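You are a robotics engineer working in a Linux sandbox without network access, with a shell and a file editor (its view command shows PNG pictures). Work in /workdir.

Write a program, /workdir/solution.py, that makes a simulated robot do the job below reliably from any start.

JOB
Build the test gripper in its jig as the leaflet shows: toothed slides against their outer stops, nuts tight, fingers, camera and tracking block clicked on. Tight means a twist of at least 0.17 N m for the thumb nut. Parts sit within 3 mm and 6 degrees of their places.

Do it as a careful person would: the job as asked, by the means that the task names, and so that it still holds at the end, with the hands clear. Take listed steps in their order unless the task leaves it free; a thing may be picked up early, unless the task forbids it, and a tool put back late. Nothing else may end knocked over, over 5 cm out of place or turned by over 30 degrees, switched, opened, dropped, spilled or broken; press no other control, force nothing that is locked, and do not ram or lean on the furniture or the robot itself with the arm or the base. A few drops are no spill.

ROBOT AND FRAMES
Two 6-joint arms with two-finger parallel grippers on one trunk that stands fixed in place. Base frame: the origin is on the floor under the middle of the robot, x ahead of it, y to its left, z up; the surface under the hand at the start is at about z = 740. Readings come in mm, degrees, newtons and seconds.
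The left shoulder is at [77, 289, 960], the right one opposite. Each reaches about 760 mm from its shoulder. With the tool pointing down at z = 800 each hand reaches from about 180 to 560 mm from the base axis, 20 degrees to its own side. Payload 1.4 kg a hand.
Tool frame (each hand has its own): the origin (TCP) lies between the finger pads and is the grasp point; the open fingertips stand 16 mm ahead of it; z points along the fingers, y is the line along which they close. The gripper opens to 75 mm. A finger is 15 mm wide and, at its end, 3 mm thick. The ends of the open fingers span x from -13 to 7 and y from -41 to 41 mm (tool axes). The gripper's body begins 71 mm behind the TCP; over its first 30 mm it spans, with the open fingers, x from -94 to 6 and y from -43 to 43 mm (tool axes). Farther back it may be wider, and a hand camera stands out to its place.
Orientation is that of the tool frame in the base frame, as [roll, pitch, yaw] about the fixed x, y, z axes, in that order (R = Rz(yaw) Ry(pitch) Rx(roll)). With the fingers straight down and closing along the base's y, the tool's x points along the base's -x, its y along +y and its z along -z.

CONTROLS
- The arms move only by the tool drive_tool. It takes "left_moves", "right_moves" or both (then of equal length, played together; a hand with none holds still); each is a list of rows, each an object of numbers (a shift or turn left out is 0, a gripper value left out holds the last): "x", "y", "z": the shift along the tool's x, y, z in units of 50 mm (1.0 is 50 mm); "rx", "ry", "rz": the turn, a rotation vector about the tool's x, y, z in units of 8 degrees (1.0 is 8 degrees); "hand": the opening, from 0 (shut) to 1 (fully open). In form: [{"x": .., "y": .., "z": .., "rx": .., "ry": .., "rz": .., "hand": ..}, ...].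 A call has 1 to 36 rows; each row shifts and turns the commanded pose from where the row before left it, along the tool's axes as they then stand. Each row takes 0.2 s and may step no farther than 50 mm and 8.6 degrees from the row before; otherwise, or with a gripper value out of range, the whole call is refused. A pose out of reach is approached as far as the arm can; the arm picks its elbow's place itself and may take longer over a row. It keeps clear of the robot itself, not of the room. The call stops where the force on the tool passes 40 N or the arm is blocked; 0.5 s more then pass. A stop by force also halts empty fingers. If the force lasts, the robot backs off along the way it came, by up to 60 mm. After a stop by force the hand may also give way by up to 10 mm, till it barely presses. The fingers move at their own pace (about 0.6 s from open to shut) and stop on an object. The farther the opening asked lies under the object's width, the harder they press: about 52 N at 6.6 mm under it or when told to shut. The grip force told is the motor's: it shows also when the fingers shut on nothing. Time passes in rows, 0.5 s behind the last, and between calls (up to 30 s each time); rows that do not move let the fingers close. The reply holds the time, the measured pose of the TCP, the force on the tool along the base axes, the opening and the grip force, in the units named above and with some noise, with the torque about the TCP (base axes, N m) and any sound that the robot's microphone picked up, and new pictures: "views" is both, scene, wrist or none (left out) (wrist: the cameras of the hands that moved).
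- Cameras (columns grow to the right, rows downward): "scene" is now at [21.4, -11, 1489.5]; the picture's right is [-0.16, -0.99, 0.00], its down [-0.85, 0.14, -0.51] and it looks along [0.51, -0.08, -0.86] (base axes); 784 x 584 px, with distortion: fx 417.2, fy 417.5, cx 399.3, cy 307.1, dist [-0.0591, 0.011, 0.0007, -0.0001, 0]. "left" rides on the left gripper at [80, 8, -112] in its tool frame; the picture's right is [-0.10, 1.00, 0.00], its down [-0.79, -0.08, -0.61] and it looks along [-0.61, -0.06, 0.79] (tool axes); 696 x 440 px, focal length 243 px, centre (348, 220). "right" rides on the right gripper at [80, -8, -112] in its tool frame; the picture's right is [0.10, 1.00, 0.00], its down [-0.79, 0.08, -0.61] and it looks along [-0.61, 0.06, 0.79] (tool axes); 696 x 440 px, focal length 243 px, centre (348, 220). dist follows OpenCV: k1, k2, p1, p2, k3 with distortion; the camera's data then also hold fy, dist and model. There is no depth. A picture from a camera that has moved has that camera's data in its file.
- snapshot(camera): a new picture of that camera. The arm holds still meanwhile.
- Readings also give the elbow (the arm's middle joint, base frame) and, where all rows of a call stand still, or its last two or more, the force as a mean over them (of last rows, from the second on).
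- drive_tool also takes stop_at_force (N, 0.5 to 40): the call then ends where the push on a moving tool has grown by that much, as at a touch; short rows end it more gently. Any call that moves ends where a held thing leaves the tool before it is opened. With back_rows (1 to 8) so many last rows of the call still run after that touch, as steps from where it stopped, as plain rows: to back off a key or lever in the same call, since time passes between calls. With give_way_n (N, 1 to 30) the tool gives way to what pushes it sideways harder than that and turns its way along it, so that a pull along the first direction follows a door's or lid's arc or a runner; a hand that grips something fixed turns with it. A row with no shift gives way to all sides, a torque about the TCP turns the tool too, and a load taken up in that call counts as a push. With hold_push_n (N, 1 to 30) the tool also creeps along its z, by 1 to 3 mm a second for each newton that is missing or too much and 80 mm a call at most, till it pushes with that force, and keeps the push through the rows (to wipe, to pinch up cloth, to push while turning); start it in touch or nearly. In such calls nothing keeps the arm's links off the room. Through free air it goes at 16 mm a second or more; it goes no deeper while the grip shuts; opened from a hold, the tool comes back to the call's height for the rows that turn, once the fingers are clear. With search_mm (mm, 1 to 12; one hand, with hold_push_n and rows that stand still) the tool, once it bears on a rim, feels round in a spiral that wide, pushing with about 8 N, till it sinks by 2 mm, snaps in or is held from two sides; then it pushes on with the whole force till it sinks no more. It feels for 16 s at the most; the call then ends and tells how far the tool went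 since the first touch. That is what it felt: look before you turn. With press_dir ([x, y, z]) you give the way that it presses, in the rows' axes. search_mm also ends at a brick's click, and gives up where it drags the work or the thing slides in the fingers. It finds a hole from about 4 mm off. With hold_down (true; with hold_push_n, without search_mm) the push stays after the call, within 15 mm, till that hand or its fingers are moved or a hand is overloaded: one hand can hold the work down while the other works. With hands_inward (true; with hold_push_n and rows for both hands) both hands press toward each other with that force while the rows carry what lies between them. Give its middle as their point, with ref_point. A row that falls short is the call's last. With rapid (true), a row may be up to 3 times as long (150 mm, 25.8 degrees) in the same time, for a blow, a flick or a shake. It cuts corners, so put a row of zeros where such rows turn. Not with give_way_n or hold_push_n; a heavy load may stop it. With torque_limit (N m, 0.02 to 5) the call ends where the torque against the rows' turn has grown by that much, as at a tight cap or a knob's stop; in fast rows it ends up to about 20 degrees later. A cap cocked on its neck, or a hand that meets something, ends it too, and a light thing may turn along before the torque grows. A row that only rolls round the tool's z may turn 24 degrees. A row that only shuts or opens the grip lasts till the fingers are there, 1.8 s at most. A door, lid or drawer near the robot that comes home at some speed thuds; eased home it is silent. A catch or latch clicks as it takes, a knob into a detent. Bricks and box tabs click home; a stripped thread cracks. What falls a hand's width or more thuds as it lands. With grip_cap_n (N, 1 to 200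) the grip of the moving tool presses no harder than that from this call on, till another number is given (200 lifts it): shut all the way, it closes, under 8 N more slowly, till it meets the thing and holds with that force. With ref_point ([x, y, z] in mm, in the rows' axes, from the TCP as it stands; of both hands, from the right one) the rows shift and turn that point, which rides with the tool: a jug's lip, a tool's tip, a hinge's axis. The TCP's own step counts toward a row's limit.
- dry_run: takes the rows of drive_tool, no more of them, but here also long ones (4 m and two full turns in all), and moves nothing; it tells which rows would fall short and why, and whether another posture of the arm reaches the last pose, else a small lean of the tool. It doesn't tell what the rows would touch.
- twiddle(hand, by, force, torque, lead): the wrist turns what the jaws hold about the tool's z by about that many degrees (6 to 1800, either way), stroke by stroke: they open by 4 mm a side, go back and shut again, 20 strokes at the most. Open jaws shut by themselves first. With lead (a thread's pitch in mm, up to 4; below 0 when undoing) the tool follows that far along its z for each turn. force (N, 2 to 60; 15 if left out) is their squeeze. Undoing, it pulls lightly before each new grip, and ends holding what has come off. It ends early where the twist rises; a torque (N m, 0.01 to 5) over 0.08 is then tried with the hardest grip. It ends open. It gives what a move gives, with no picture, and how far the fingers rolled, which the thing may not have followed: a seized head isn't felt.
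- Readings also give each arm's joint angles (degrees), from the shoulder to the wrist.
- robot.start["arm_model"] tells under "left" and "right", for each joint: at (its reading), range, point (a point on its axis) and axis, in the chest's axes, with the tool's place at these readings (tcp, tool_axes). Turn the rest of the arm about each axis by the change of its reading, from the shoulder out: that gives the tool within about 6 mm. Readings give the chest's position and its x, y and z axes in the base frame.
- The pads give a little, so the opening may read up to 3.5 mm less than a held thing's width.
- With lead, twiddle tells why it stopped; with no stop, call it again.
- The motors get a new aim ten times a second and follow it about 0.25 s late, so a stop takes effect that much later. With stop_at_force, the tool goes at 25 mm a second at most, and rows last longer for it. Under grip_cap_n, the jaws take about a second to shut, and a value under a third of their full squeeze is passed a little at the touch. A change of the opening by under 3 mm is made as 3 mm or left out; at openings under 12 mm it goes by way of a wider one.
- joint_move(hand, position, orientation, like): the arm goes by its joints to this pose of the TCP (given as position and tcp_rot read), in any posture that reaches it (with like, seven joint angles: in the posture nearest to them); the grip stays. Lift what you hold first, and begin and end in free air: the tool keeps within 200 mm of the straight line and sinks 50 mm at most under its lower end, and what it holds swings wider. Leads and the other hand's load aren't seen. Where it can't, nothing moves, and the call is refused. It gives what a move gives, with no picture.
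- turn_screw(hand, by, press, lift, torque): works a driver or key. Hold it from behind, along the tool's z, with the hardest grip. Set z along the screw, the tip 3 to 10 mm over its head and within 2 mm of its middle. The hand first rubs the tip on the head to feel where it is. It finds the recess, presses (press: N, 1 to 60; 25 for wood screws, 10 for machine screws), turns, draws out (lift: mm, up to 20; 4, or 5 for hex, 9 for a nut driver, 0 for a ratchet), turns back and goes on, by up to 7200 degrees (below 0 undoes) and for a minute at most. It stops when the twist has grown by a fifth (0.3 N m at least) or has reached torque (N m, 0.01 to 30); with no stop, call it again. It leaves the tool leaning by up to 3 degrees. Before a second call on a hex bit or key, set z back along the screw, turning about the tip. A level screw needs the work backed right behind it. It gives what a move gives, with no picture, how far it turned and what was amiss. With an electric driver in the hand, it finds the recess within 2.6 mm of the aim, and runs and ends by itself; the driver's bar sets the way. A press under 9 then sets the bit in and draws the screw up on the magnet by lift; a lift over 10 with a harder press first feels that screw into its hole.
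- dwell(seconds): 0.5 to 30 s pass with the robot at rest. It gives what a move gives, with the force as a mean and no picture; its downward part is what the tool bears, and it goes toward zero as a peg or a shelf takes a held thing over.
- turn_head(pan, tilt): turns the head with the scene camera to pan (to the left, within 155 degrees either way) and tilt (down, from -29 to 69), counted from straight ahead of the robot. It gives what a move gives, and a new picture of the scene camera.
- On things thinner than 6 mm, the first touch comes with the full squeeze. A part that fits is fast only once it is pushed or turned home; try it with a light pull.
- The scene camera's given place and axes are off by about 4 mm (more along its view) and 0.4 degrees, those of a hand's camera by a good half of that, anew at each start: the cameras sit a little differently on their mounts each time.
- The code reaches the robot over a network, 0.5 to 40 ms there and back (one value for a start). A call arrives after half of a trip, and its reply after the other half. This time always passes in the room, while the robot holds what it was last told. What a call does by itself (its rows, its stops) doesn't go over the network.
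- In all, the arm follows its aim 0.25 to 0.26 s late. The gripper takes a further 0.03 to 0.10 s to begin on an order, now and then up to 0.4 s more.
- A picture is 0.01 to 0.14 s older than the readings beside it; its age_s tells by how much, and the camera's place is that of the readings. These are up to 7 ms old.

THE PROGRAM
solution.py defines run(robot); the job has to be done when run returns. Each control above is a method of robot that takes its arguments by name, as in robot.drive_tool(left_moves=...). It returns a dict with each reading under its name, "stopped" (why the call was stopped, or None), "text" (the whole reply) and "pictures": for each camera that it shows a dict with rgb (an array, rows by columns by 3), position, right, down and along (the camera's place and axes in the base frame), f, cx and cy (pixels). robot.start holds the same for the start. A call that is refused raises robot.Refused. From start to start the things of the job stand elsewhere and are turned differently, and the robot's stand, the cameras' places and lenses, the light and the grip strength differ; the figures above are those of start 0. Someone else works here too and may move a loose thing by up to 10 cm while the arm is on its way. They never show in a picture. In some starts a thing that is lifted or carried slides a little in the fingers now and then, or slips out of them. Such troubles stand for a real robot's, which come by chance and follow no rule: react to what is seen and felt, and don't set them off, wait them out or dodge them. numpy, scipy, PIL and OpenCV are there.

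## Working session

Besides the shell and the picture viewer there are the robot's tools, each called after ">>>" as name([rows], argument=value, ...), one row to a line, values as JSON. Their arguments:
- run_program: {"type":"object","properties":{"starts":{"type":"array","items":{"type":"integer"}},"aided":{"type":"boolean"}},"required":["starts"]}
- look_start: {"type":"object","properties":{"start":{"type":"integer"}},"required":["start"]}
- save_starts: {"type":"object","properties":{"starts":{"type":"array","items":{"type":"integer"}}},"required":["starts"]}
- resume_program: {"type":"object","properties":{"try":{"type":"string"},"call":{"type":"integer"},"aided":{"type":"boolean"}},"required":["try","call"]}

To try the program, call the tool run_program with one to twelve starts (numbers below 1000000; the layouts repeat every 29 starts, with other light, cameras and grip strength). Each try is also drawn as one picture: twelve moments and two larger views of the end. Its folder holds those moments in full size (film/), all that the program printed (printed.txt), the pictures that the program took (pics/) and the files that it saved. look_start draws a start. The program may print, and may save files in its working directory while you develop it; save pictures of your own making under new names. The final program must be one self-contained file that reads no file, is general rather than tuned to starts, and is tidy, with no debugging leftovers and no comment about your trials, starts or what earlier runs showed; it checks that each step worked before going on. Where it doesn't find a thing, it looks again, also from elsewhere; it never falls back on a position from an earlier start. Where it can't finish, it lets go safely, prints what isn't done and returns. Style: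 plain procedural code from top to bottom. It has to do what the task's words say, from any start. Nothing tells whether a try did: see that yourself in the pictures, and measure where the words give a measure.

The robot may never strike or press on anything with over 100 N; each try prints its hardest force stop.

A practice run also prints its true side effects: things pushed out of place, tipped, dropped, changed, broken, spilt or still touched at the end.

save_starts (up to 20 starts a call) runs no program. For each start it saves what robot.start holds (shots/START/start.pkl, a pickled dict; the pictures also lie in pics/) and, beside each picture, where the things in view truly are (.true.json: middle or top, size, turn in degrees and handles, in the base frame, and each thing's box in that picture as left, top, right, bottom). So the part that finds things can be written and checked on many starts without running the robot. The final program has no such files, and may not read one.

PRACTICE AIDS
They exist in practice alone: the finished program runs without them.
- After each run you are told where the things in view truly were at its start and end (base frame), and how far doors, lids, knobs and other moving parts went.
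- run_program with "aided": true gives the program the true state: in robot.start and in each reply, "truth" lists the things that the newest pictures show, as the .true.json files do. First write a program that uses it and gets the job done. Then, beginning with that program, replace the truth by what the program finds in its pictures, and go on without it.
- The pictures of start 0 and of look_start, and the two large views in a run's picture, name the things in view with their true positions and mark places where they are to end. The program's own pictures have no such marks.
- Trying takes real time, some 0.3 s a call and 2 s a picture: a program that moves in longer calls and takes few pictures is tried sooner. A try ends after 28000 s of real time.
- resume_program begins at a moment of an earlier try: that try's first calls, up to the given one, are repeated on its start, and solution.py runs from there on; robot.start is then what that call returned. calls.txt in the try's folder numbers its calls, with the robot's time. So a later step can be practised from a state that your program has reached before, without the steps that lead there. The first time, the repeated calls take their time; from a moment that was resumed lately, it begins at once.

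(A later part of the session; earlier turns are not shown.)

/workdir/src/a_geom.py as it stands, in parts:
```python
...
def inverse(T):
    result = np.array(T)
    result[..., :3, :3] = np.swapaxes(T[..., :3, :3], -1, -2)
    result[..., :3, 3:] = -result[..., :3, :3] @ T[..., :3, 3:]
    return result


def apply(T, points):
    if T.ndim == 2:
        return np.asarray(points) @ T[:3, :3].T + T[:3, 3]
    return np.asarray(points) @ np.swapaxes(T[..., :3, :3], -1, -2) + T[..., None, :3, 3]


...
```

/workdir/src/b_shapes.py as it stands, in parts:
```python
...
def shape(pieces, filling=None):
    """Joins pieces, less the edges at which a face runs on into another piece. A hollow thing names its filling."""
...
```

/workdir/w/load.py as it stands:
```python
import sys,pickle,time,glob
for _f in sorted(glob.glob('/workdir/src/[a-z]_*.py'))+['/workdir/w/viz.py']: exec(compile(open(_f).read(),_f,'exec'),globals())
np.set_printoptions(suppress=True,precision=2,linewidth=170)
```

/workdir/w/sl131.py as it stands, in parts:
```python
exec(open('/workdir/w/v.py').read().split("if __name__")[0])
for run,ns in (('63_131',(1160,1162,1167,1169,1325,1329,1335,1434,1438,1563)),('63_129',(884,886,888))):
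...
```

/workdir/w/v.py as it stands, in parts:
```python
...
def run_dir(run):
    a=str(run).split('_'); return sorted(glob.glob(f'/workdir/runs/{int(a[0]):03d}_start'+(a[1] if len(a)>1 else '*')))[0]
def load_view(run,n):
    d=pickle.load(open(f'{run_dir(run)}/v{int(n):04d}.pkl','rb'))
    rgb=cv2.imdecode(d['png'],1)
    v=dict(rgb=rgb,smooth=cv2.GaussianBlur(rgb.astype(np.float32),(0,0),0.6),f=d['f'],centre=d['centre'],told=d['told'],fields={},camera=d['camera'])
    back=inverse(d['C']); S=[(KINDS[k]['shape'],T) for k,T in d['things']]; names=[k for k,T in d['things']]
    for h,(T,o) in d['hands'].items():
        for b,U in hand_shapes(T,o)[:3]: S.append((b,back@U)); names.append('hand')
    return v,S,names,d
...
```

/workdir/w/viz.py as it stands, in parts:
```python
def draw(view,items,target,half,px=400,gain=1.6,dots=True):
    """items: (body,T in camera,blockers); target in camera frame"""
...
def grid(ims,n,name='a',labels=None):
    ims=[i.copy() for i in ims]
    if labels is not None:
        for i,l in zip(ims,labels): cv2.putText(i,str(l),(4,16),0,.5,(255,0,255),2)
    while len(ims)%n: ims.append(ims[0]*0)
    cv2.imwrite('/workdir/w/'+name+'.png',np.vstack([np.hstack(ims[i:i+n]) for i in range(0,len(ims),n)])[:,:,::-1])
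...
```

```bash
cd /workdir; ./tr 069 160; for s in 133 134 135 136 137 138 139 140 141 142 143 144; do echo "== $s: $(tail -1 runs/069_start$s/printed.txt | cut -c1-200)"; done; ls runs/069_start133
```

```text
== 069_start133
s0 [105 t207] the servo does not sit right.
s2 [141 t268] the deck is not where it was.
s11 [915 t1702] the right arm was stopped: stopped in row 23 (right hand): the held thing left the tool
s15 [1101 t2024]   slide True [-0.46 -0.22  0.22 -0.3  -0.01  0.15]
s15 [1104 t2033]   slide True [-1.95 -0.4   0.63  0.82 -0.2  -0.35]
s15 [1118 t2060]   slide True [ 0.13 -0.41  0.64  0.82 -0.2  -0.35]
s15 [1118 t2060] The gripper is built.
== 069_start134
s8 [464 t848] the nut has turned in the jaws, and its tilt can't be told from above.
s15 [843 t1568]   slide True [-0.42 -0.29  0.56 -0.31 -0.08  0.04]
s15 [846 t1576]   slide True [-0.26  0.1   0.54 -0.22 -0.12 -0.19]
s15 [846 t1576] The gripper is built.
== 069_start135
s15 [857 t1541]   slide True [ 0.33  0.2   0.39 -0.24 -0.12 -0.1 ]
s15 [860 t1551]   slide True [-1.13 -0.06  0.6  -0.25 -0.18 -0.06]
s15 [872 t1569]   slide True [ 0.5  -0.07  0.6  -0.25 -0.17 -0.06]
s15 [872 t1569] The gripper is built.
== 069_start136
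s12 [781 t1446] the right arm was stopped: stopped in row 30 (right hand): the held thing left the tool
s15 [897 t1647]   slide True [-0.44  0.39  0.53 -0.85 -0.07  0.26]
s15 [900 t1656]   slide True [-0.89 -0.38  0.69  0.45  0.01 -0.32]
s15 [900 t1656] The gripper is built.
== 069_start137
s6 [230 t398] the jaws did not close on the cover as planned.
s15 [957 t1723]   slide True [-0.41  0.37  0.33 -0.49 -0.02  0.14]
s15 [960 t1732]   slide True [-1.29 -0.38  0.72  0.96 -0.07 -0.01]
s15 [972 t1756]   slide True [ 0.5  -0.39  0.72  0.93 -0.07 -0.01]
s15 [972 t1756] The gripper is built.
== 069_start138
s15 [876 t1606]   slide True [ 0.28  0.16  0.35 -0.3   0.06  0.2 ]
s15 [879 t1615]   slide True [-0.29 -0.12  0.58 -0.02 -0.29  0.09]
s15 [879 t1615] The gripper is built.
== 069_start139
s6 [248 t440] the cover is not where it was.
s15 [924 t1738]   slide True [-0.49  0.38  0.47 -0.55  0.01 -0.09]
s15 [927 t1747]   slide True [-0.63 -0.44  0.65  0.84 -0.17 -0.28]
s15 [927 t1747] The gripper is built.
== 069_start140
s4 [162 t307] the slide is not where it was.
s15 [842 t1540]   slide True [-0.82  0.03  0.12 -0.36  0.16  0.28]
s15 [845 t1548]   slide True [-2.07  0.1   0.56 -0.27 -0.    0.06]
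s15 [861 t1584]   slide True [ 0.43  0.09  0.56 -0.26  0.    0.05]
s15 [861 t1584] The gripper is built.
== 069_start141
s2 [145 t289] the jaws did not get round the deck.
s15 [1113 t2055]   slide True [ 0.15  0.26  0.59  0.1  -0.31  0.02]
s15 [1116 t2064]   slide True [-1.59  0.08  0.54  0.22  0.14 -0.28]
s15 [1130 t2084]   slide True [ 0.3   0.07  0.54  0.23  0.14 -0.28]
s15 [1130 t2084] The gripper is built.
== 069_start142
s14 [878 t1583] the right fingertip does not go in.
s15 [944 t1677]   slide True [-0.49 -0.14  0.36 -0.55 -0.07  0.27]
s15 [947 t1686]   slide True [-1.52 -0.28  0.16  0.33  0.1  -0.12]
s15 [961 t1717]   slide True [ 0.11 -0.28  0.16  0.33  0.1  -0.12]
s15 [961 t1717] The gripper is built.
== 069_start143
s11 [604 t1201] the finger is not where it was.
s15 [750 t1453]   slide True [-1.71  0.29  0.29 -0.35  0.29  0.15]
s15 [762 t1476]   slide True [-0.02  0.29  0.28 -0.35  0.29  0.15]
s15 [765 t1485]   slide True [-0.2   0.06  0.08  0.2  -0.07  0.01]
s15 [765 t1485] The gripper is built.
== 069_start144
s15 [915 t1680]   slide True [-0.73 -0.11  0.45 -0.52  0.07  0.33]
s15 [918 t1689]   slide True [ 0.65 -0.22  0.71  0.58 -0.23  0.07]
s15 [918 t1689] The gripper is built.
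== 133: 
== 134: 
== 135: 
== 136: 
== 137: 
== 138: 
== 139: 
== 140: 
== 141: 
== 142: 
== 143: 
== 144: 
calls.txt
ck_s0.pkl
ck_s1.pkl
ck_s10.pkl
ck_s11.pkl
ck_s12.pkl
ck_s13.pkl
ck_s14.pkl
ck_s15.pkl
ck_s2.pkl
ck_s3.pkl
ck_s4.pkl
ck_s5.pkl
ck_s6.pkl
ck_s7.pkl
ck_s8.pkl
ck_s9.pkl
film
film.png
out.txt
pics
printed.txt
solution.py
v0007.pkl
v0009.pkl
v0011.pkl
v0013.pkl
v0015.pkl
v0017.pkl
v0021.pkl
v0024.pkl
v0026.pkl
v0028.pkl
v0030.pkl
v0032.pkl
v0034.pkl
v0036.pkl
v0038.pkl
v0040.pkl
v0042.pkl
v0045.pkl
v0047.pkl
v0049.pkl
v0051.pkl
v0053.pkl
v0055.pkl
v0057.pkl
v0059.pkl
v0061.pkl
v0063.pkl
v0065.pkl
v0068.pkl
v0070.pkl
v0072.pkl
v0075.pkl
v0078.pkl
v0082.pkl
v0086.pkl
v0088.pkl
v0090.pkl
v0093.pkl
v0096.pkl
v0098.pkl
v0100.pkl
v0102.pkl
v0105.pkl
v0108.pkl
v0110.pkl
v0112.pkl
v0115.pkl
v0117.pkl
v0119.pkl
v0121.pkl
v0124.pkl
v0127.pkl
v0129.pkl
v0131.pkl
v0133.pkl
v0136.pkl
v0138.pkl
v0141.pkl
v0143.pkl
v0145.pkl
v0148.pkl
v0150.pkl
v0152.pkl
v0155.pkl
v0158.pkl
v0161.pkl
v0163.pkl
v0165.pkl
v0167.pkl
v0169.pkl
v0172.pkl
v0174.pkl
v0176.pkl
v0179.pkl
v0181.pkl
v0183.pkl
v0186.pkl
v0189.pkl
v0191.pkl
v0193.pkl
v0195.pkl
v0197.pkl
v0200.pkl
v0202.pkl
v0205.pkl
v0207.pkl
v0209.pkl
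v0212.pkl
v0215.pkl
v0217.pkl
v0219.pkl
v0221.pkl
v0223.pkl
v0225.pkl
v0228.pkl
v0230.pkl
v0233.pkl
v0235.pkl
v0237.pkl
v0240.pkl
v0243.pkl
v0245.pkl
v0247.pkl
v0249.pkl
v0251.pkl
v0254.pkl
v0256.pkl
v0259.pkl
v0261.pkl
v0263.pkl
v0266.pkl
v0269.pkl
v0271.pkl
v0273.pkl
v0275.pkl
v0277.pkl
v0279.pkl
v0282.pkl
v0284.pkl
v0287.pkl
v0289.pkl
v0292.pkl
v0295.pkl
v0297.pkl
v0299.pkl
v0301.pkl
v0304.pkl
v0307.pkl
v0328.pkl
v0349.pkl
v0370.pkl
v0391.pkl
v0412.pkl
v0433.pkl
v0454.pkl
v0475.pkl
v0496.pkl
v0513.pkl
v0515.pkl
v0518.pkl
v0520.pkl
v0522.pkl
v0525.pkl
v0528.pkl
v0530.pkl
v0532.pkl
v0534.pkl
v0537.pkl
v0540.pkl
v0561.pkl
v0582.pkl
v0603.pkl
v0624.pkl
v0645.pkl
v0666.pkl
v0673.pkl
v0676.pkl
v0697.pkl
v0718.pkl
v0739.pkl
v0760.pkl
v0781.pkl
v0802.pkl
v0819.pkl
v0821.pkl
v0824.pkl
v0826.pkl
v0828.pkl
v0831.pkl
v0834.pkl
v0837.pkl
v0839.pkl
v0841.pkl
v0843.pkl
v0845.pkl
v0847.pkl
v0849.pkl
v0852.pkl
v0854.pkl
v0857.pkl
v0859.pkl
v0861.pkl
v0864.pkl
v0867.pkl
v0871.pkl
v0874.pkl
v0876.pkl
v0878.pkl
v0881.pkl
v0884.pkl
v0886.pkl
v0888.pkl
v0890.pkl
v0892.pkl
v0894.pkl
v0896.pkl
v0898.pkl
v0900.pkl
v0903.pkl
v0905.pkl
v0908.pkl
v0910.pkl
v0913.pkl
v0918.pkl
v0920.pkl
v0923.pkl
v0927.pkl
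v0929.pkl
v0931.pkl
v0934.pkl
v0937.pkl
v0941.pkl
v0944.pkl
v0946.pkl
v0949.pkl
v0952.pkl
v0954.pkl
v0956.pkl
v0958.pkl
v0960.pkl
v0962.pkl
v0964.pkl
v0967.pkl
v0969.pkl
v0972.pkl
v0974.pkl
v0976.pkl
v0978.pkl
v0981.pkl
v0984.pkl
v0988.pkl
v0992.pkl
v0994.pkl
v0996.pkl
v0999.pkl
v1002.pkl
v1006.pkl
v1009.pkl
v1011.pkl
v1013.pkl
v1016.pkl
v1019.pkl
v1021.pkl
v1023.pkl
v1025.pkl
v1027.pkl
v1029.pkl
v1031.pkl
v1033.pkl
v1035.pkl
v1038.pkl
v1040.pkl
v1043.pkl
v1045.pkl
v1047.pkl
v1050.pkl
v1053.pkl
v1055.pkl
v1057.pkl
v1059.pkl
v1061.pkl
v1063.pkl
v1066.pkl
v1068.pkl
v1071.pkl
v1073.pkl
v1075.pkl
v1077.pkl
v1080.pkl
v1083.pkl
v1085.pkl
v1087.pkl
v1089.pkl
v1091.pkl
v1093.pkl
v1095.pkl
v1098.pkl
v1101.pkl
v1104.pkl
v1107.pkl
v1109.pkl
v1111.pkl
v1116.pkl
v1118.pkl
```

```bash
cd /workdir && cat src/c_kit.py
```

```text
# ---------------------------------------------------------------------------
# The kit: each part in its own frame (z up from its foot), its colours, grips and seats
# The housing's frame has x along it to the right and y away from the robot, at the table's level.
# ---------------------------------------------------------------------------

TABLE = 740.0
PLAIN, GREY, BLUE, YELLOW, ORANGE, GREEN, HIDDEN = range(7)
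UNDERSIDE = rx(180)
MARKER = np.array([[0, 0, 0, 0, 0, 0], [0, 0, 1, 1, 1, 0], [0, 1, 1, 0, 1, 0],
                   [0, 0, 1, 0, 1, 0], [0, 0, 1, 1, 0, 0], [0, 0, 0, 0, 0, 0]])


def jig_shape():
    screws = round_mark(79.3, 33.9, 8, 6.5) + round_mark(79.3, -33.9, 8, 6.5)
    return shape(box(-90.6, 90.6, -45.1, 45.1, 0, 6, 6.5, 0.5) + box(-50, 50, -28.5, 28.5, 6, 17, 3, 0.5)
                 + twice(screws + box(62.8, 78.3, -8, 8, 6, 28.3)))


def cross_plate(z0, z1, bevel):
    """The outline that housing, deck and cover share."""
    return box(-50, 50, -27, 27, z0, z1, 4.5, bevel) + box(-10, 10, -48, 48, z0, z1, 6.4, bevel)


def housing_shape():
    return shape(cross_plate(28.3, 34, 0.5) + box(-84, 84, -14, 14, 28.3, 34, 4.4, 0.5)
                 + box(-45, 45, -23.6, 23.6, 6, 28.3) + twice(rod(0, 38, 5.9, 34, 72, 0.8))
                 + rod(-70, 0, 7.8, 34, 44, 0.6) + square(70, 0, 10, 34, 44, 0, 0.6)
                 + mark(rectangle(-10.8, 30.8, -11.7, 11.7), 34) + mark(rectangle(-27.9, -24.7, -20.7, 20.7), 34))


def rack_shape():
    return shape(box(-85, 85, -26.6, 26.6, 0, 5, 5.4, 0.5) + box(-62.3, -48.2, -25, 25, 5, 14.2, 2, 0.5)
                 + square(-1, 0, 8, 5, 14.1, 0, 0.5) + square(52.5, 0, 8, 5, 14.1, 0, 0.5)
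                 + twice(round_mark(76, 0, 8, 5.5)))


def leaflet_shape():
    sheet = moved(rx(69), box(-210, 210, 0, 297, -3, 0))
    stand = convex([(x, y, z) for x in (-210, 210) for y, z in ((4, 0), (190, 0), (108, 272))])
    return shape(sheet, sheet + stand + box(-210, 210, -16, 4, 0, 8))


def servo_shape():
    outline = rectangle(-10, 30, -11, 11)
    return shape(prism(outline, 0, 34, 2.2) + rod(0, 0, 8, 34, 39) + post(0, 0, 6, 39, 52, 1.2)
                 + band(outline, 7.7, 2.2) + band(outline, 26, 2.2))


def card_shape():
    return shape(box(-0.75, 0.75, -20, 20, 0, 28) + box(-4, 4, -15, 15, 26.5, 35))


def deck_shape():
    rib = rectangle(16.8, 46.4, 8, 9.8)
    marks = mark(rectangle(-46.4, 46.4, -22.3, 22.3), 23.6) + round_mark(0, 0, 9, 16)
    walls = box(46.4, 50, -24, 24, 16, 24) + box(-47, 47, 22.3, 27, 16, 24) + prism(rib, 16, 23.8)
    holes = round_mark(0, 38, 6.5, 23.6) + moved(UNDERSIDE, round_mark(0, 38, 6.5, -0.3))
    hollow = moved(UNDERSIDE, mark(rectangle(-33, 33, -21.5, 21.5), -0.3))
    return shape(cross_plate(0, 23.9, 0.35) + marks + hollow + twice(holes + mark(rib, 23.7)),
                 box(-50, 50, -27, 27, 0, 16, 4.5) + twice(walls + box(-10, 10, 22.3, 48, 0, 24, 6.4)))


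def pinion_shape():
    tooth = prism([(9.2, -1.45), (12, -1.4), (14, -0.6), (14, 0.6), (12, 1.4), (9.2, 1.45)], 0, 7.2)
    teeth = [piece for k in range(12) for piece in moved(rz(30 * k), tooth)]
    return shape(rod(0, 0, 19.4, 0, 7.2) + rod(0, 0, 14, 7.2, 19.1, 0.85) + teeth + square_mark(0, 0, 7.2, 18)
                 + moved(UNDERSIDE, square_mark(0, 0, 7.2, -1)))


def slide_shape():
    tooth = prism([(-2.36, -14.3), (2.36, -14.3), (0.8, -10.35), (-0.8, -10.35)], 0, 7.6)
    teeth = [piece for k in range(6) for piece in moved(shift(-16.1 - 2 * np.pi * k), tooth)]
    return shape(box(-8.1, 7.9, -22, 6, 0, 7.6) + box(-50.1, -8.1, -22, -14.3, 0, 7.6) + teeth
                 + box(-7.1, 7, -6, 6, 7.6, 13.4, 0, 0.3) + post(0, 0, 9.9, 13.4, 25.6, 1.2))


def cover_shape():
    holes = twice(mark(rectangle(13, 45.9, -6.5, 6.5), 0) + round_mark(0, 38, 6.6, 0))
    return shape(cross_plate(0, 4.1, 0.35) + rod(0, 0, 22.7, 4.1, 15, 0.35) + round_mark(0, 0, 14.9, 14.8)
                 + moved(shift(z=3.9), holes) + moved(UNDERSIDE, holes))


def nut_shape():
    return shape(rod(0, 0, 14.3, 0, 6.3, 0.4) + rod(0, 0, 25, 6.3, 16, 0.5) + round_mark(0, 0, 6.3, 15.7)
                 + moved(UNDERSIDE, round_mark(0, 0, 6.3, -0.3)))


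def block_shape():
    return shape(square(0, 0, 24, 0, 23.6, 1.6, 0.6) + square_mark(0, 0, 16.8, 23.6))


def camera_shape():
    return shape(square(0, 0, 24, 0, 23, 2.7, 0.8) + rod(0, 0, 14.9, 23, 29.6, 0.2)
                 + moved(UNDERSIDE, square_mark(0, 0, 12.2, -0.4)))


def finger_shape():
    profiles = [rectangle(-9.1, 9.1, 0, 15.7), [(-9.1, 15.7), (9.1, 15.7), (-5, 34.2), (-13.1, 34.2)],
                [(-13.1, 34.2), (-5, 34.2), (-5, 53.2), (-5.8, 54), (-12.3, 54), (-13.1, 53.2)]]
    return shape([piece for profile in profiles for piece in moved(rx(90), prism(profile, -8, 8))]
                 + moved(UNDERSIDE, square_mark(0, 0, 11.4, -0.3)))


def tip_shape():
    return shape(box(-7, 7, -11, 11, 0, 18, 2.4, 0.4) + moved(UNDERSIDE, mark(rectangle(-4.5, 4.5, -8.5, 8.5), -0.2)))


def spots(tone, points, normal=UP):
    """Places on a part that look dark (tone 0) or light (tone 1): rows of point, normal and tone."""
    return np.array([[*point, *normal, tone] for point in points], float)


def ring(radius, z, count=8):
    return rz(np.arange(count) * 360 / count)[:, :3, 0] * radius + [0, 0, z]


def cube_faces(z):
    steps = (-7, -2.5, 2.5, 7)
    return np.vstack([spots(1, [12 * n + a * cross(UP, n) + (z + b) * UP for a in steps for b in steps], n)
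                      for n in ring(1, 0, 4)])


def hole_tones(z, inside, outside, normal):
    return np.vstack([spots(0, ring(inside, z), normal), spots(1, ring(outside, z), normal)])


def marker_tones():
    cells = [spots(MARKER[i, j], [(2.8 * j - 7, 7 - 2.8 * i, 23.6)]) for i in range(6) for j in range(6)]
    return np.vstack(cells + [spots(1, ring(10.2, 23.6, 4)), cube_faces(12), hole_tones(0, 2, 9, -UP)])


def camera_tones():
    lens = [spots(0, [7.5 * n + [0, 0, 26.5]], n) for n in ring(1, 0)]
    return np.vstack(lens + [spots(0, ring(6, 29.6)), cube_faces(12), hole_tones(0, 3, 9, -UP)])


def tip_tones():
    inside = [(x, y, 0) for x in (-3, 3) for y in (-6, -2, 2, 6)]
    rim = [(x, y, 0) for x in (-5.8, 5.8) for y in (-5, 0, 5)] + [(x, y, 0) for x in (-2, 2) for y in (-9.8, 9.8)]
    return np.vstack([spots(0, inside, -UP), spots(1, rim, -UP), spots(1, np.array(inside + rim) + 18 * UP)])


def flat_grips(points, *widths, cost=0):
    """Grips (point, closing axis, width, cost) across x, y and z; a width of None leaves that axis out."""
    return [(point, axis, width, cost) for point in points for axis, width in zip(np.eye(3), widths) if width]


def round_grips(z, diameter, count, cost=0):
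    return [((0, 0, z), axis, diameter, cost) for axis in ring(1, 0, 2 * count)[:count]]


def and_higher(grips):
    """The grips with copies higher up, which keep the corner of a leaning fingertip off what lies below."""
    return [(point + rise * UP, axis, width, cost + rise / 2)
            for point, axis, width, cost in grips for rise in (0, 2, 4)]


# A kind: its shape, its colours (the main one first), how many turns about z look alike, the spots that tell its faces
# apart, and its grips. Some may roll between the jaws, some are as likely to lie as to stand, and some show few of
# their edges, because they are faint against the table or glitter.
KINDS = {
    "table": dict(shape=shape(box(-360, 360, -650, 650, -25, 0)), colours=[PLAIN], turns=2),
    "jig": dict(shape=jig_shape(), colours=[GREY], turns=2),
    "housing": dict(shape=housing_shape(), colours=[GREY], turns=1),
    "rack": dict(shape=rack_shape(), colours=[GREY], turns=1),
    "leaflet": dict(shape=leaflet_shape(), colours=[GREY, BLUE, ORANGE, GREEN], turns=1),
    "servo": dict(shape=servo_shape(), colours=[GREY, ORANGE], turns=1,
                  grips=flat_grips([(10, 0, 26)], 40, 22) + flat_grips([(10, 0, 30)], 40, 22, cost=3)
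                  + flat_grips([(10, 0, 8), (20, 0, 17)], 40, 22, cost=8)
                  + flat_grips([(20, 0, 17)], None, None, 34, cost=8)),
    "card": dict(shape=card_shape(), colours=[GREEN, GREY, YELLOW], turns=2, faint=True,
                 grips=flat_grips([(0, 0, 31)], 8, 30)
                 + flat_grips([(-2, 0, 35), (0, 0, 35), (2, 0, 35)], None, 30, cost=6)),
    "deck": dict(shape=deck_shape(), colours=[BLUE], turns=2,
                 grips=flat_grips([(0, -38, 15), (0, 38, 15)], 20) + flat_grips([(-28, 0, 15), (28, 0, 15)], None, 54)),
    "pinion": dict(shape=pinion_shape(), colours=[YELLOW], turns=4, rolls=True, glitters=True,
                   tones=np.vstack([hole_tones(19.1, 2, 6, UP), hole_tones(0, 2, 7, -UP)]),
                   grips=and_higher(flat_grips([(0, 0, 14.5)], 14, 14)) + round_grips(3.6, 28, 6, 3)
                   + flat_grips([(0, 0, 9.5)], None, None, 19)),
    "slide": dict(shape=slide_shape(), colours=[YELLOW], turns=1,
                  grips=and_higher(flat_grips([(0, 0, 21)], 9.9, 9.9)) + flat_grips([(0, -14, 3.8)], 16, None, 7.6)
                  + flat_grips([(-25, -17, 3.8)], None, 11.6, 7.6) + flat_grips([(0, 1, 3.8)], 16, cost=6)),
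    "cover": dict(shape=cover_shape(), colours=[GREY], turns=2, rolls=True,
                  grips=and_higher(round_grips(11, 22.7, 6)) + flat_grips([(0, -38, 2), (0, 38, 2)], 20, None, 4.1)),
    "nut": dict(shape=nut_shape(), colours=[YELLOW], turns=24,
                tones=np.vstack([hole_tones(16, 1, 8, UP), hole_tones(0, 1, 5.5, -UP)]),
                grips=round_grips(11.5, 25, 12) + round_grips(7.5, 25, 4, 12)
                + flat_grips([(0, 0, 8)], None, None, 16)),
    "block": dict(shape=block_shape(), colours=[GREY], turns=1, tones=marker_tones(), faint=True,
                  grips=flat_grips([(0, 0, 13)], 24, 24, 23.6) + flat_grips([(0, 0, 19.5)], 24, 24, cost=8)),
    "camera": dict(shape=camera_shape(), colours=[GREY], turns=4, tones=camera_tones(), lies=True, faint=True,
                   grips=flat_grips([(0, 0, 12.5)], 24, 24) + flat_grips([(0, 0, 19)], 24, 24, cost=8)),
    "finger": dict(shape=finger_shape(), colours=[BLUE], turns=1, lies=True,
                   grips=flat_grips([(-9, 0, 44)], 8.1, 16) + flat_grips([(0, 0, 8.5)], 18.2, 16)
                   + flat_grips([(-9, -3, 44), (-9, 3, 44)], 8.1, cost=4)
                   + flat_grips([(0, -3, 8.5), (0, 3, 8.5)], 18.2, cost=4)
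                   + flat_grips([(-7.5, -3, 27), (-7.5, 3, 27)], None, None, 54, cost=8)),
    "tip": dict(shape=tip_shape(), colours=[ORANGE], turns=2, tones=tip_tones(),
                grips=flat_grips([(0, 0, 10)], 14, 22, 18)),
}

CARD_IN_RACK = shift(-55.3, 0, 5)


def leaflet_step(label, kind, on, seat, entry, free=0, drop=0, snaps=False):
    """A part with its seat on an earlier one. Then, as heights over the seat: where it first meets the work, to where
    it goes in freely, and from where it may be let go. Last, whether it has to snap on."""
    return dict(label=label, kind=kind, on=on, seat=seat, entry=entry, free=free, drop=drop, snaps=snaps)


STEPS = [
    leaflet_step("servo", "servo", "housing", shift(0, 0, 11), 23, drop=10),
    leaflet_step("driver card", "card", "housing", shift(-26.3, 0, 10), 24, drop=5),
    leaflet_step("guide deck", "deck", "housing", shift(0, 0, 34.8), 37),
    leaflet_step("pinion", "pinion", "housing", shift(0, 0, 51), 12, drop=3),
    leaflet_step("left slide", "slide", "housing", rz(180) @ shift(38.3, 0, 51.3), 8, drop=2),
    leaflet_step("right slide", "slide", "housing", shift(38.3, 0, 51.3), 8, drop=2),
    leaflet_step("cover", "cover", "housing", shift(0, 0, 59.8), 12.2),
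    leaflet_step("far thumb nut", "nut", "housing", shift(0, 38, 64), 8, free=6),
    leaflet_step("near thumb nut", "nut", "housing", shift(0, -38, 64), 8, free=6),
    leaflet_step("tracking block", "block", "housing", shift(-70, 0, 34), 10, free=4, snaps=True),
    leaflet_step("wrist camera", "camera", "housing", shift(70, 0, 34), 10, free=4, snaps=True),
    leaflet_step("left finger", "finger", "left slide", shift(0, 0, 13.4), 12, free=4, snaps=True),
    leaflet_step("right finger", "finger", "right slide", shift(0, 0, 13.4), 12, free=4, snaps=True),
    leaflet_step("left fingertip", "tip", "left finger", shift(-9, 0, 38.6), 16),
    leaflet_step("right fingertip", "tip", "right finger", shift(-9, 0, 38.6), 16),
]


def step_named(label):
    return next(step for step in STEPS if step["label"] == label)


def alike(kind):
    """The turns about its z after which a part looks and fits the same."""
    return rz(np.arange(KINDS[kind]["turns"]) * 360 / KINDS[kind]["turns"])


def rights_itself(kind, up, slope):
    """Whether a part that lies with this side up has its weight raised by any tilt of this slope."""
    body = KINDS[kind]["shape"]
    heights = apply(turn_onto(up, UP), body["hull"] - body["balance"]) @ np.vstack([UP, unit(ring(slope, 1, 16))]).T
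    return heights.min(0).argmax() == 0


def standing(kind, T):
    """A part turned as at a pose, with its middle over the origin and its lowest point level with it."""
    body = KINDS[kind]["shape"]
    return shift(*-apply(T, body["centre"])[:2], -apply(T, body["hull"])[:, 2].min()) @ T


def resting_poses(kind):
    """The ways in which a part can lie on a level top, upright first."""
    if "rests" not in KINDS[kind]:
        body, ups = KINDS[kind]["shape"], [UP]
        faces = ConvexHull(body["hull"] - body["balance"]).equations
        for up in -faces[np.argsort(-faces[:, 3]), :3] if "grips" in KINDS[kind] else []:
            is_new = angle_between(alike(kind)[:, None, :3, :3] @ up, np.array(ups)).min() > 16
            if is_new and rights_itself(kind, up, 0.12):
                ups.append(up)
        KINDS[kind]["rests"] = [standing(kind, turn_onto(up, UP)) for up in ups]
    return KINDS[kind]["rests"]


def tipped_poses(kind, rest, tilt):
    """The poses on a level top, tilted so far from a way of lying, from which a part falls back into it."""
    body, poses = KINDS[kind]["shape"], []
    for side in range(0, 360, 30) if tilt else [0]:
        turns = rz(side) @ ry(np.linspace(0, 1.2 * tilt, 7)) @ rz(-side) @ rest
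        if np.diff(apply(turns, body["hull"] - body["balance"])[..., 2].min(1) - turns[:, 2, 3]).max() <= 0:
            poses.append(standing(kind, turns[5]))
    return poses


def tumbled_poses(kind):
    """All clearly different turns of a part about its middle, beginning with those in which it can lie."""
    turns = [rz(yaw) @ rest for rest in resting_poses(kind) for yaw in range(0, 360, 24)]
    kept = turns[:1]
    for T in turns + [pose(R) for R in Rotation.random(600, 0).as_matrix()]:
        if turns_between(np.array(kept), T @ alike(kind)).min() > 20:
            kept.append(T)
    return np.array([shift(*-apply(T, KINDS[kind]["shape"]["centre"])) @ T for T in kept])


def steady_poses(kind):
    """The ways of lying that rest on a flat face and are not easily upset."""
    return [rest for rest in resting_poses(kind)
            if np.abs(rest[2, :3]).max() > 0.999 and rights_itself(kind, rest[2, :3], 0.43)]
```

View /workdir/runs/069_start141/film.png

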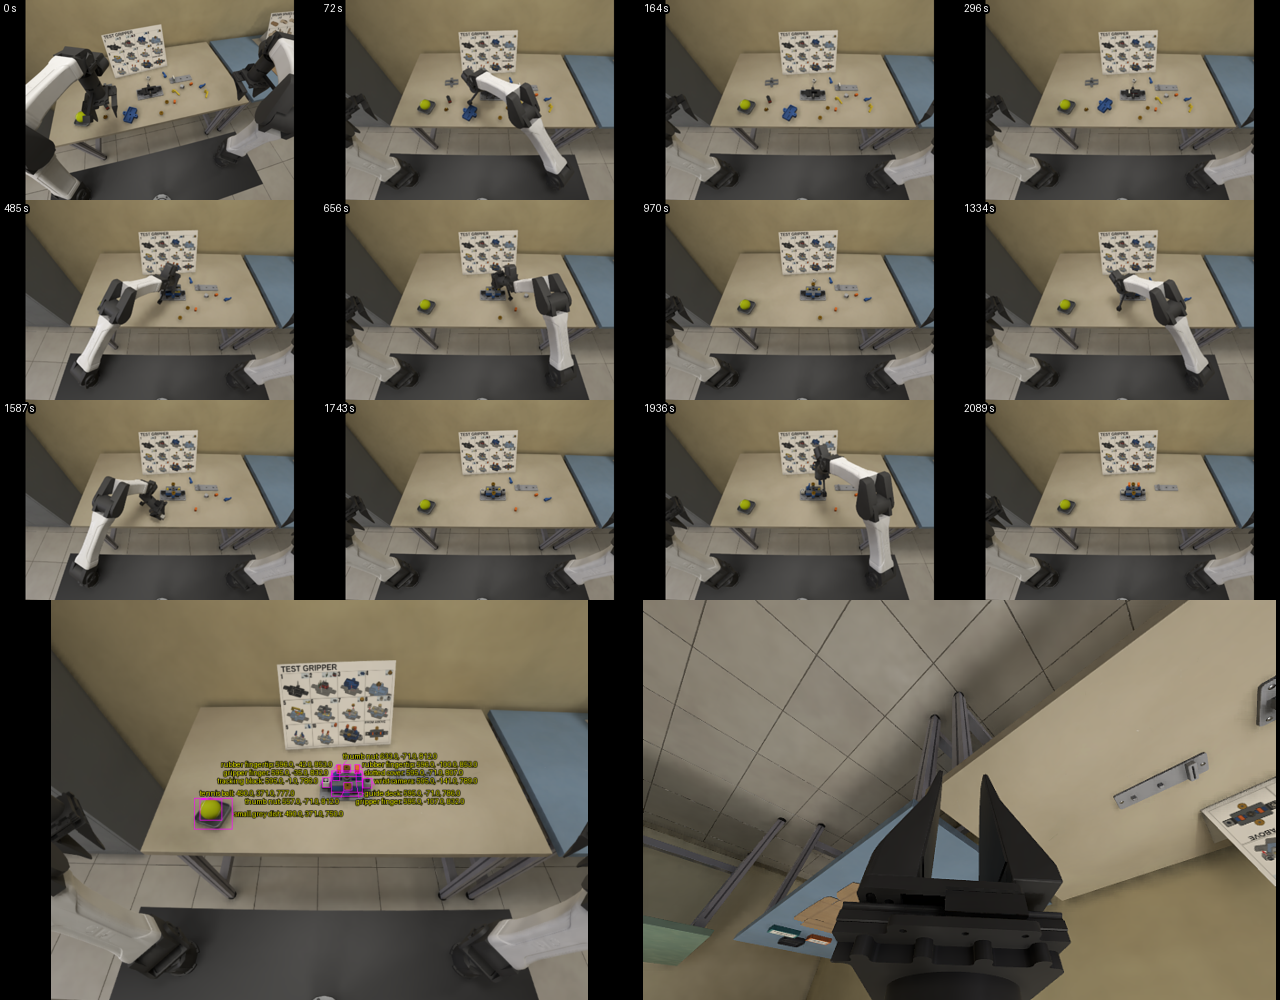

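```bash
cd /workdir && grep -n "camera" runs/069_start141/out.txt | cut -c1-200 | head; grep -n "came[0-9]" runs/069_start141/out.txt | tail -12 | cut -c1-140; ls runs/069_start141/pics | tail -5; ls start0 start0/pics; ls w/*.png | head -40
```

```text
37:[56 t136 r195]   recognise [ 587. -305.  750.] 821 [1] -> ('camera', array([0., 1., 0.])) 9.3
70:[64 t160 r246] camera [ 584.9 -306.3  751.9] -27.8 [0. 1. 0.]
525:[869 t1643 r1522] wrist camera plan right regrasp cost 63.7 w 24 42 42 grip [ 0.   0.  12.5] tcp [-0.    7.85 24.19] lean 40 q [ 58.  60.  83.  38. 132. -95.]
534:[882 t1677 r1536]    SLID camera [ 0.03 -0.86  1.02  3.78  0.16 -0.03] 0.3 0.5
539:[889 t1685 r1547] wrist camera plan right seat cost 50.6 w 24 42 27 grip [ 0.  0. 19.] tcp [-6.8   0.   27.78] lean 30 q [ 19.  59.  61.  35. 101.  15.]
569:[923 t1738 r1591] PRINT The wrist camera is in place.
716:[1099 t2032 r1787]   look right hous71 jig61 rack68 deck68 cove74 fing78 fing74 came81 bloc77 tip83 tip80 nut82 nut80 
718:[1101 t2033 r1789]   look right hous62 jig55 rack70 deck71 cove76 fing79 fing73 came78 bloc78 tip80 tip83 nut81 nut77 
720:[1103 t2037 r1796]   look right hous53 jig55 rack65 deck67 cove74 fing79 fing69 came76 bloc75 tip84 tip88 nut79 nut79 
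722:[1105 t2038 r1799]   look right hous50 jig52 rack63 deck71 cove73 fing77 fing63 came76 bloc75 tip85 tip83 nut78 nut76 
724:[1107 t2042 r1806]   look right hous50 jig56 rack62 deck73 cove73 fing79 fing76 came77 bloc78 tip87 tip82 nut82 nut79 
726:[1110 t2045 r1809]   look right hous50 jig55 rack70 deck69 cove74 fing79 fing86 came80 bloc79 tip77 tip87 nut86 nut77 
732:[1116 t2064 r1816]   look right hous72 jig?34 rack72 deck83 cove79 fing85 fing80 came76 tip90 tip88 nut88 [8.52, 8.47] 
735:[1119 t2068 r1817]   look right hous51 jig50 rack66 deck66 cove72 fing83 fing71 came77 bloc81 tip84 tip88 nut82 nut86 
736:[1121 t2071 r1818]   look right hous55 jig64 rack63 deck69 cove73 fing79 fing79 came80 bloc74 tip87 tip84 nut78 nut79 
738:[1123 t2075 r1820]   look right hous55 jig54 rack65 deck69 cove73 fing80 fing80 came79 bloc76 tip85 tip83 nut81 nut78 
740:[1128 t2083 r1830]   look right hous53 jig52 rack70 deck66 cove69 fing79 fing!16 came77 bloc80 tip!19 tip85 nut84 nut81 [8.33, 8.3] 
741:[1130 t2084 r1831]   look right tip91 nut80 fing69 tip89 fing79 cove76 came74 deck71 hous84 nut84 bloc78 jig?45 rack56 [9.66, 9.75] 
992_right.png
995_right.json
995_right.png
998_right.json
998_right.png
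start0:
pics

start0/pics:
000_left.json
000_left.png
000_right.json
000_right.png
000_scene.json
000_scene.png
w/a.png
w/b.png
w/c.png
w/ov0.png
w/ov1.png
w/ov2.png
w/ov3.png
w/ov4.png
w/s_13.png
w/s_15.png
w/s_27.png
```

```bash
cd /workdir && python3 w/v.py 69_141 camera 28 1099 1107 1110 1116 1123 1130 raw && cp w/a.png w/b.png && grep -n "came[0-9]" runs/069_start144/out.txt | tail -8 | cut -c1-40
```

```text
604:[868 t1611 r1505]   look left hous59
606:[870 t1614 r1507]   look left hous59
608:[872 t1615 r1510]   look left hous57
610:[874 t1619 r1517]   look left hous57
612:[876 t1620 r1521]   look left hous57
614:[879 t1624 r1523]   look left hous58
650:[915 t1680 r1571]   look left hous80
652:[918 t1689 r1575]   look right tip84
```

View /workdir/w/b.png

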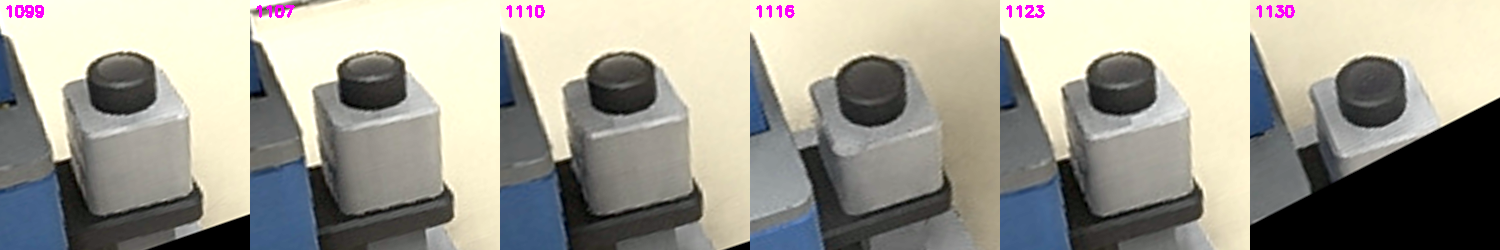

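```bash
cd /workdir && cat w/v.py; sed -n 520,570p runs/069_start141/out.txt | grep -E "look|plan|SLID" | cut -c1-150
```

```text
"""v.py RUN kind half n1 n2 ... : zoomed views (raw on top, overlay below); RUN may be 20 or 20_0"""
exec(open('/workdir/w/load.py').read())
def run_dir(run):
    a=str(run).split('_'); return sorted(glob.glob(f'/workdir/runs/{int(a[0]):03d}_start'+(a[1] if len(a)>1 else '*')))[0]
def load_view(run,n):
    d=pickle.load(open(f'{run_dir(run)}/v{int(n):04d}.pkl','rb'))
    rgb=cv2.imdecode(d['png'],1)
    v=dict(rgb=rgb,smooth=cv2.GaussianBlur(rgb.astype(np.float32),(0,0),0.6),f=d['f'],centre=d['centre'],told=d['told'],fields={},camera=d['camera'])
    back=inverse(d['C']); S=[(KINDS[k]['shape'],T) for k,T in d['things']]; names=[k for k,T in d['things']]
    for h,(T,o) in d['hands'].items():
        for b,U in hand_shapes(T,o)[:3]: S.append((b,back@U)); names.append('hand')
    return v,S,names,d
if __name__=='__main__':
    run,kind,half=sys.argv[1],sys.argv[2],float(sys.argv[3]); top=[];bot=[]; ns=[a for a in sys.argv[4:] if a!='raw']
    px=min(520,1500//len(ns))
    for n in ns:
        v,S,names,d=load_view(run,n)
        items=[(b,T,[p for j,p in enumerate(S) if j!=i]) for i,(b,T) in enumerate(S) if names[i] not in('table','leaflet')]
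        if kind=='tcp': c=(inverse(d['C'])@d['hands'][d['camera']][0]@shift(z=12))[:3,3]
        else: c=min([apply(T,b['centre']) for (b,T),k in zip(S,names) if k==kind],key=length)
        top.append(draw(v,items,c,half,px,dots=False)); bot.append(draw(v,items,c,half,px))
    grid(top+([] if 'raw' in sys.argv else bot),len(ns),'a',ns+ns)
[867 t1638 r1511]   look scene  
[869 t1643 r1513]   look right hous68 jig77 rack52 came74 
[869 t1643 r1522] wrist camera plan right regrasp cost 63.7 w 24 42 42 grip [ 0.   0.  12.5] tcp [-0.    7.85 24.19] lean 40 q [ 58.  60.  83.  38. 13
[872 t1658 r1527]   look right hous74 jig57 rack63 came55 tip75 tip86 
[874 t1662 r1528]   look right fing58 tip68 came54 tip85 rack62 hous60 jig?43 [4.25, 4.3] 
[876 t1667 r1531]   look right fing60 tip59 came54 tip92 fing70 rack57 hous65 jig?41 [4.97, 4.99] 
[879 t1670 r1532]   look right hous69 jig52 rack67 came68 tip67 tip82 
[882 t1677 r1536]    SLID camera [ 0.03 -0.86  1.02  3.78  0.16 -0.03] 0.3 0.5
[882 t1677 r1536]   look right jig67 came50 
[885 t1679 r1538]   look right jig73 came42 
[889 t1685 r1540]   look right jig71 came55 
[889 t1685 r1547] wrist camera plan right seat cost 50.6 w 24 42 27 grip [ 0.  0. 19.] tcp [-6.8   0.   27.78] lean 30 q [ 19.  59.  61.  35. 101.  15
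[892 t1696 r1551]   look right hous50 jig76 deck70 cove68 slid93 slid67 came68 bloc63 nut79 
[894 t1698 r1552]   look right hous53 jig72 deck71 cove80 slid65 came62 bloc54 nut59 
[896 t1702 r1553]   look right hous54 jig73 deck77 cove78 slid62 came63 bloc62 nut62 
[898 t1706 r1555]   look right hous53 jig74 deck78 cove79 slid69 came66 bloc62 nut65 
[901 t1709 r1556]   look right hous54 jig75 deck72 cove69 slid66 came75 bloc60 nut73 
[904 t1714 r1559]   look right hous64 jig68 rack70 deck72 cove68 slid66 slid56 fing81 came71 bloc57 nut81 nut78 
[906 t1717 r1561]   look right hous64 jig68 rack69 deck72 cove67 slid67 slid54 fing82 came76 bloc57 nut84 nut79 
[908 t1720 r1563]   look right hous61 jig68 rack71 deck71 cove67 slid68 slid55 fing78 came74 bloc55 nut81 nut80 
[910 t1722 r1565]   look right hous64 jig68 rack72 deck72 cove63 slid67 slid55 fing78 came77 bloc57 nut80 nut80 
[912 t1723 r1566]   look right hous64 jig67 rack71 deck71 cove68 slid66 slid56 fing82 came80 bloc58 nut73 nut78 
[914 t1724 r1568]   look right hous62 jig68 rack71 deck68 cove71 slid70 slid53 fing83 came79 bloc55 nut76 nut79 
[916 t1728 r1575]   look right hous62 jig68 rack71 deck70 cove70 slid72 slid53 fing80 came77 bloc58 nut73 nut81 
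[918 t1731 r1580]   look right hous63 jig68 rack65 deck72 cove69 slid75 slid55 fing81 came77 bloc57 nut73 nut80 
[920 t1735 r1586]   look right hous64 jig68 rack71 deck70 cove70 slid70 slid54 fing81 came77 bloc55 nut75 nut80 
[923 t1738 r1591]   look right hous61 jig69 rack71 deck69 cove65 slid62 slid55 came85 bloc54 nut79 nut78 
```

```bash
cd /workdir && python3 w/v.py 69_141 camera 24 869 872 874 889 904 923 raw && cp w/a.png w/b.png
n=$(grep -E "look (left|right).* came[0-9]" runs/069_start144/out.txt | sed -E 's/^\[([0-9]+) .*/\1/' | awk 'NR==1||NR==2||NR==3||NR%7==0' | head -6 | tr '\n' ' '); echo $n; python3 w/v.py 69_144 camera 24 $n raw && cp w/a.png w/c.png
n=$(grep -E "look left.* came[0-9]" runs/069_start141/out.txt | sed -E 's/^\[([0-9]+) .*/\1/' | tail -6 | tr '\n' ' '); echo $n; python3 w/v.py 69_141 camera 24 $n raw
python3 - <<'E'
import cv2,numpy as np
a=[cv2.imread(f'/workdir/w/{k}.png') for k in 'bca']
w=max(x.shape[1] for x in a)
cv2.imwrite('/workdir/w/b.png',np.vstack([np.pad(x,((0,0),(0,w-x.shape[1]),(0,0))) for x in a]))
E
```

```text
53 55 59 219 718 746
969 971 973 975 977 980
```

View /workdir/w/b.png

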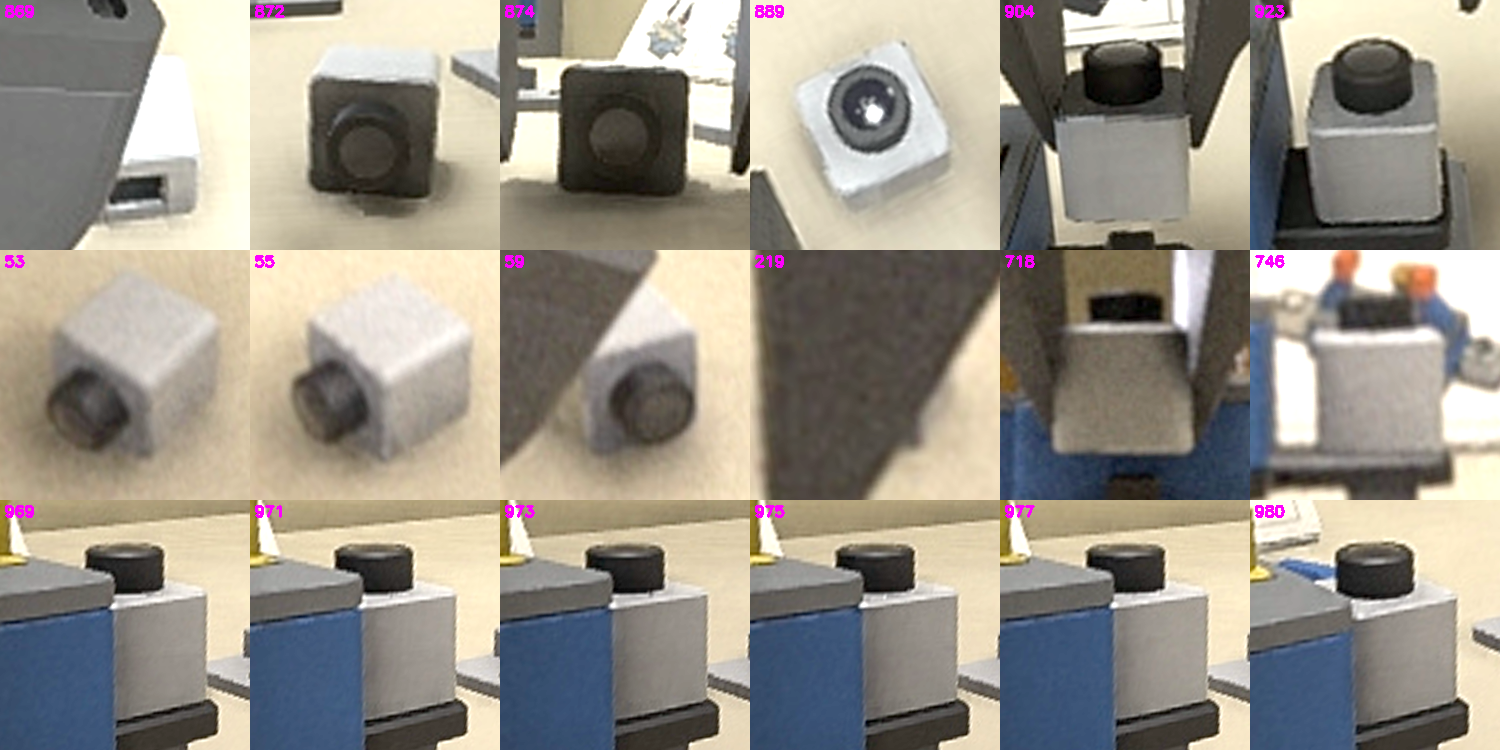

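```bash
cd /workdir && python3 - <<'E'
exec(open('/workdir/w/v.py').read().split("if __name__")[0])
import re
# collect close views of the camera part and tell which of its faces are seen
tiles=[];labels=[]
for run in ['69_141','69_133','69_135','69_137','69_140','69_142','69_143']:
    ns=[int(m.group(1)) for l in open(run_dir(run)+'/out.txt') if (m:=re.match(r'\[(\d+) .*look (left|right).* came\d',l))]
    best={}
    for n in ns[-45:]:
        try: v,S,names,d=load_view(run,n)
        except Exception: continue
        if 'housing' not in names or 'camera' not in names: continue
        H=S[names.index('housing')][1]; T=S[names.index('camera')][1]
        rel=inverse(H)@T
        if abs(rel[0,3]-70)>3 or abs(rel[2,3]-34)>2: continue
        eye=inverse(H)[:3,3]-np.array([70,0,46]); dist=np.linalg.norm(eye)
        for name,nrm in (('in',[-1,0,0]),('out',[1,0,0])):
            s=eye@nrm/dist/dist
            if s>best.get(name,(0,))[0]: best[name]=(s,n)
    for name,(s,n) in best.items():
        v,S,names,d=load_view(run,n); b,T=S[names.index('camera')]
        tiles.append(draw(v,[],apply(T,b['centre']),22,250,dots=False)); labels.append(f'{run[3:]} {name} {n}')
grid(tiles[:12],6,'a',labels[:12])
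E
```

```text
(no output)
```

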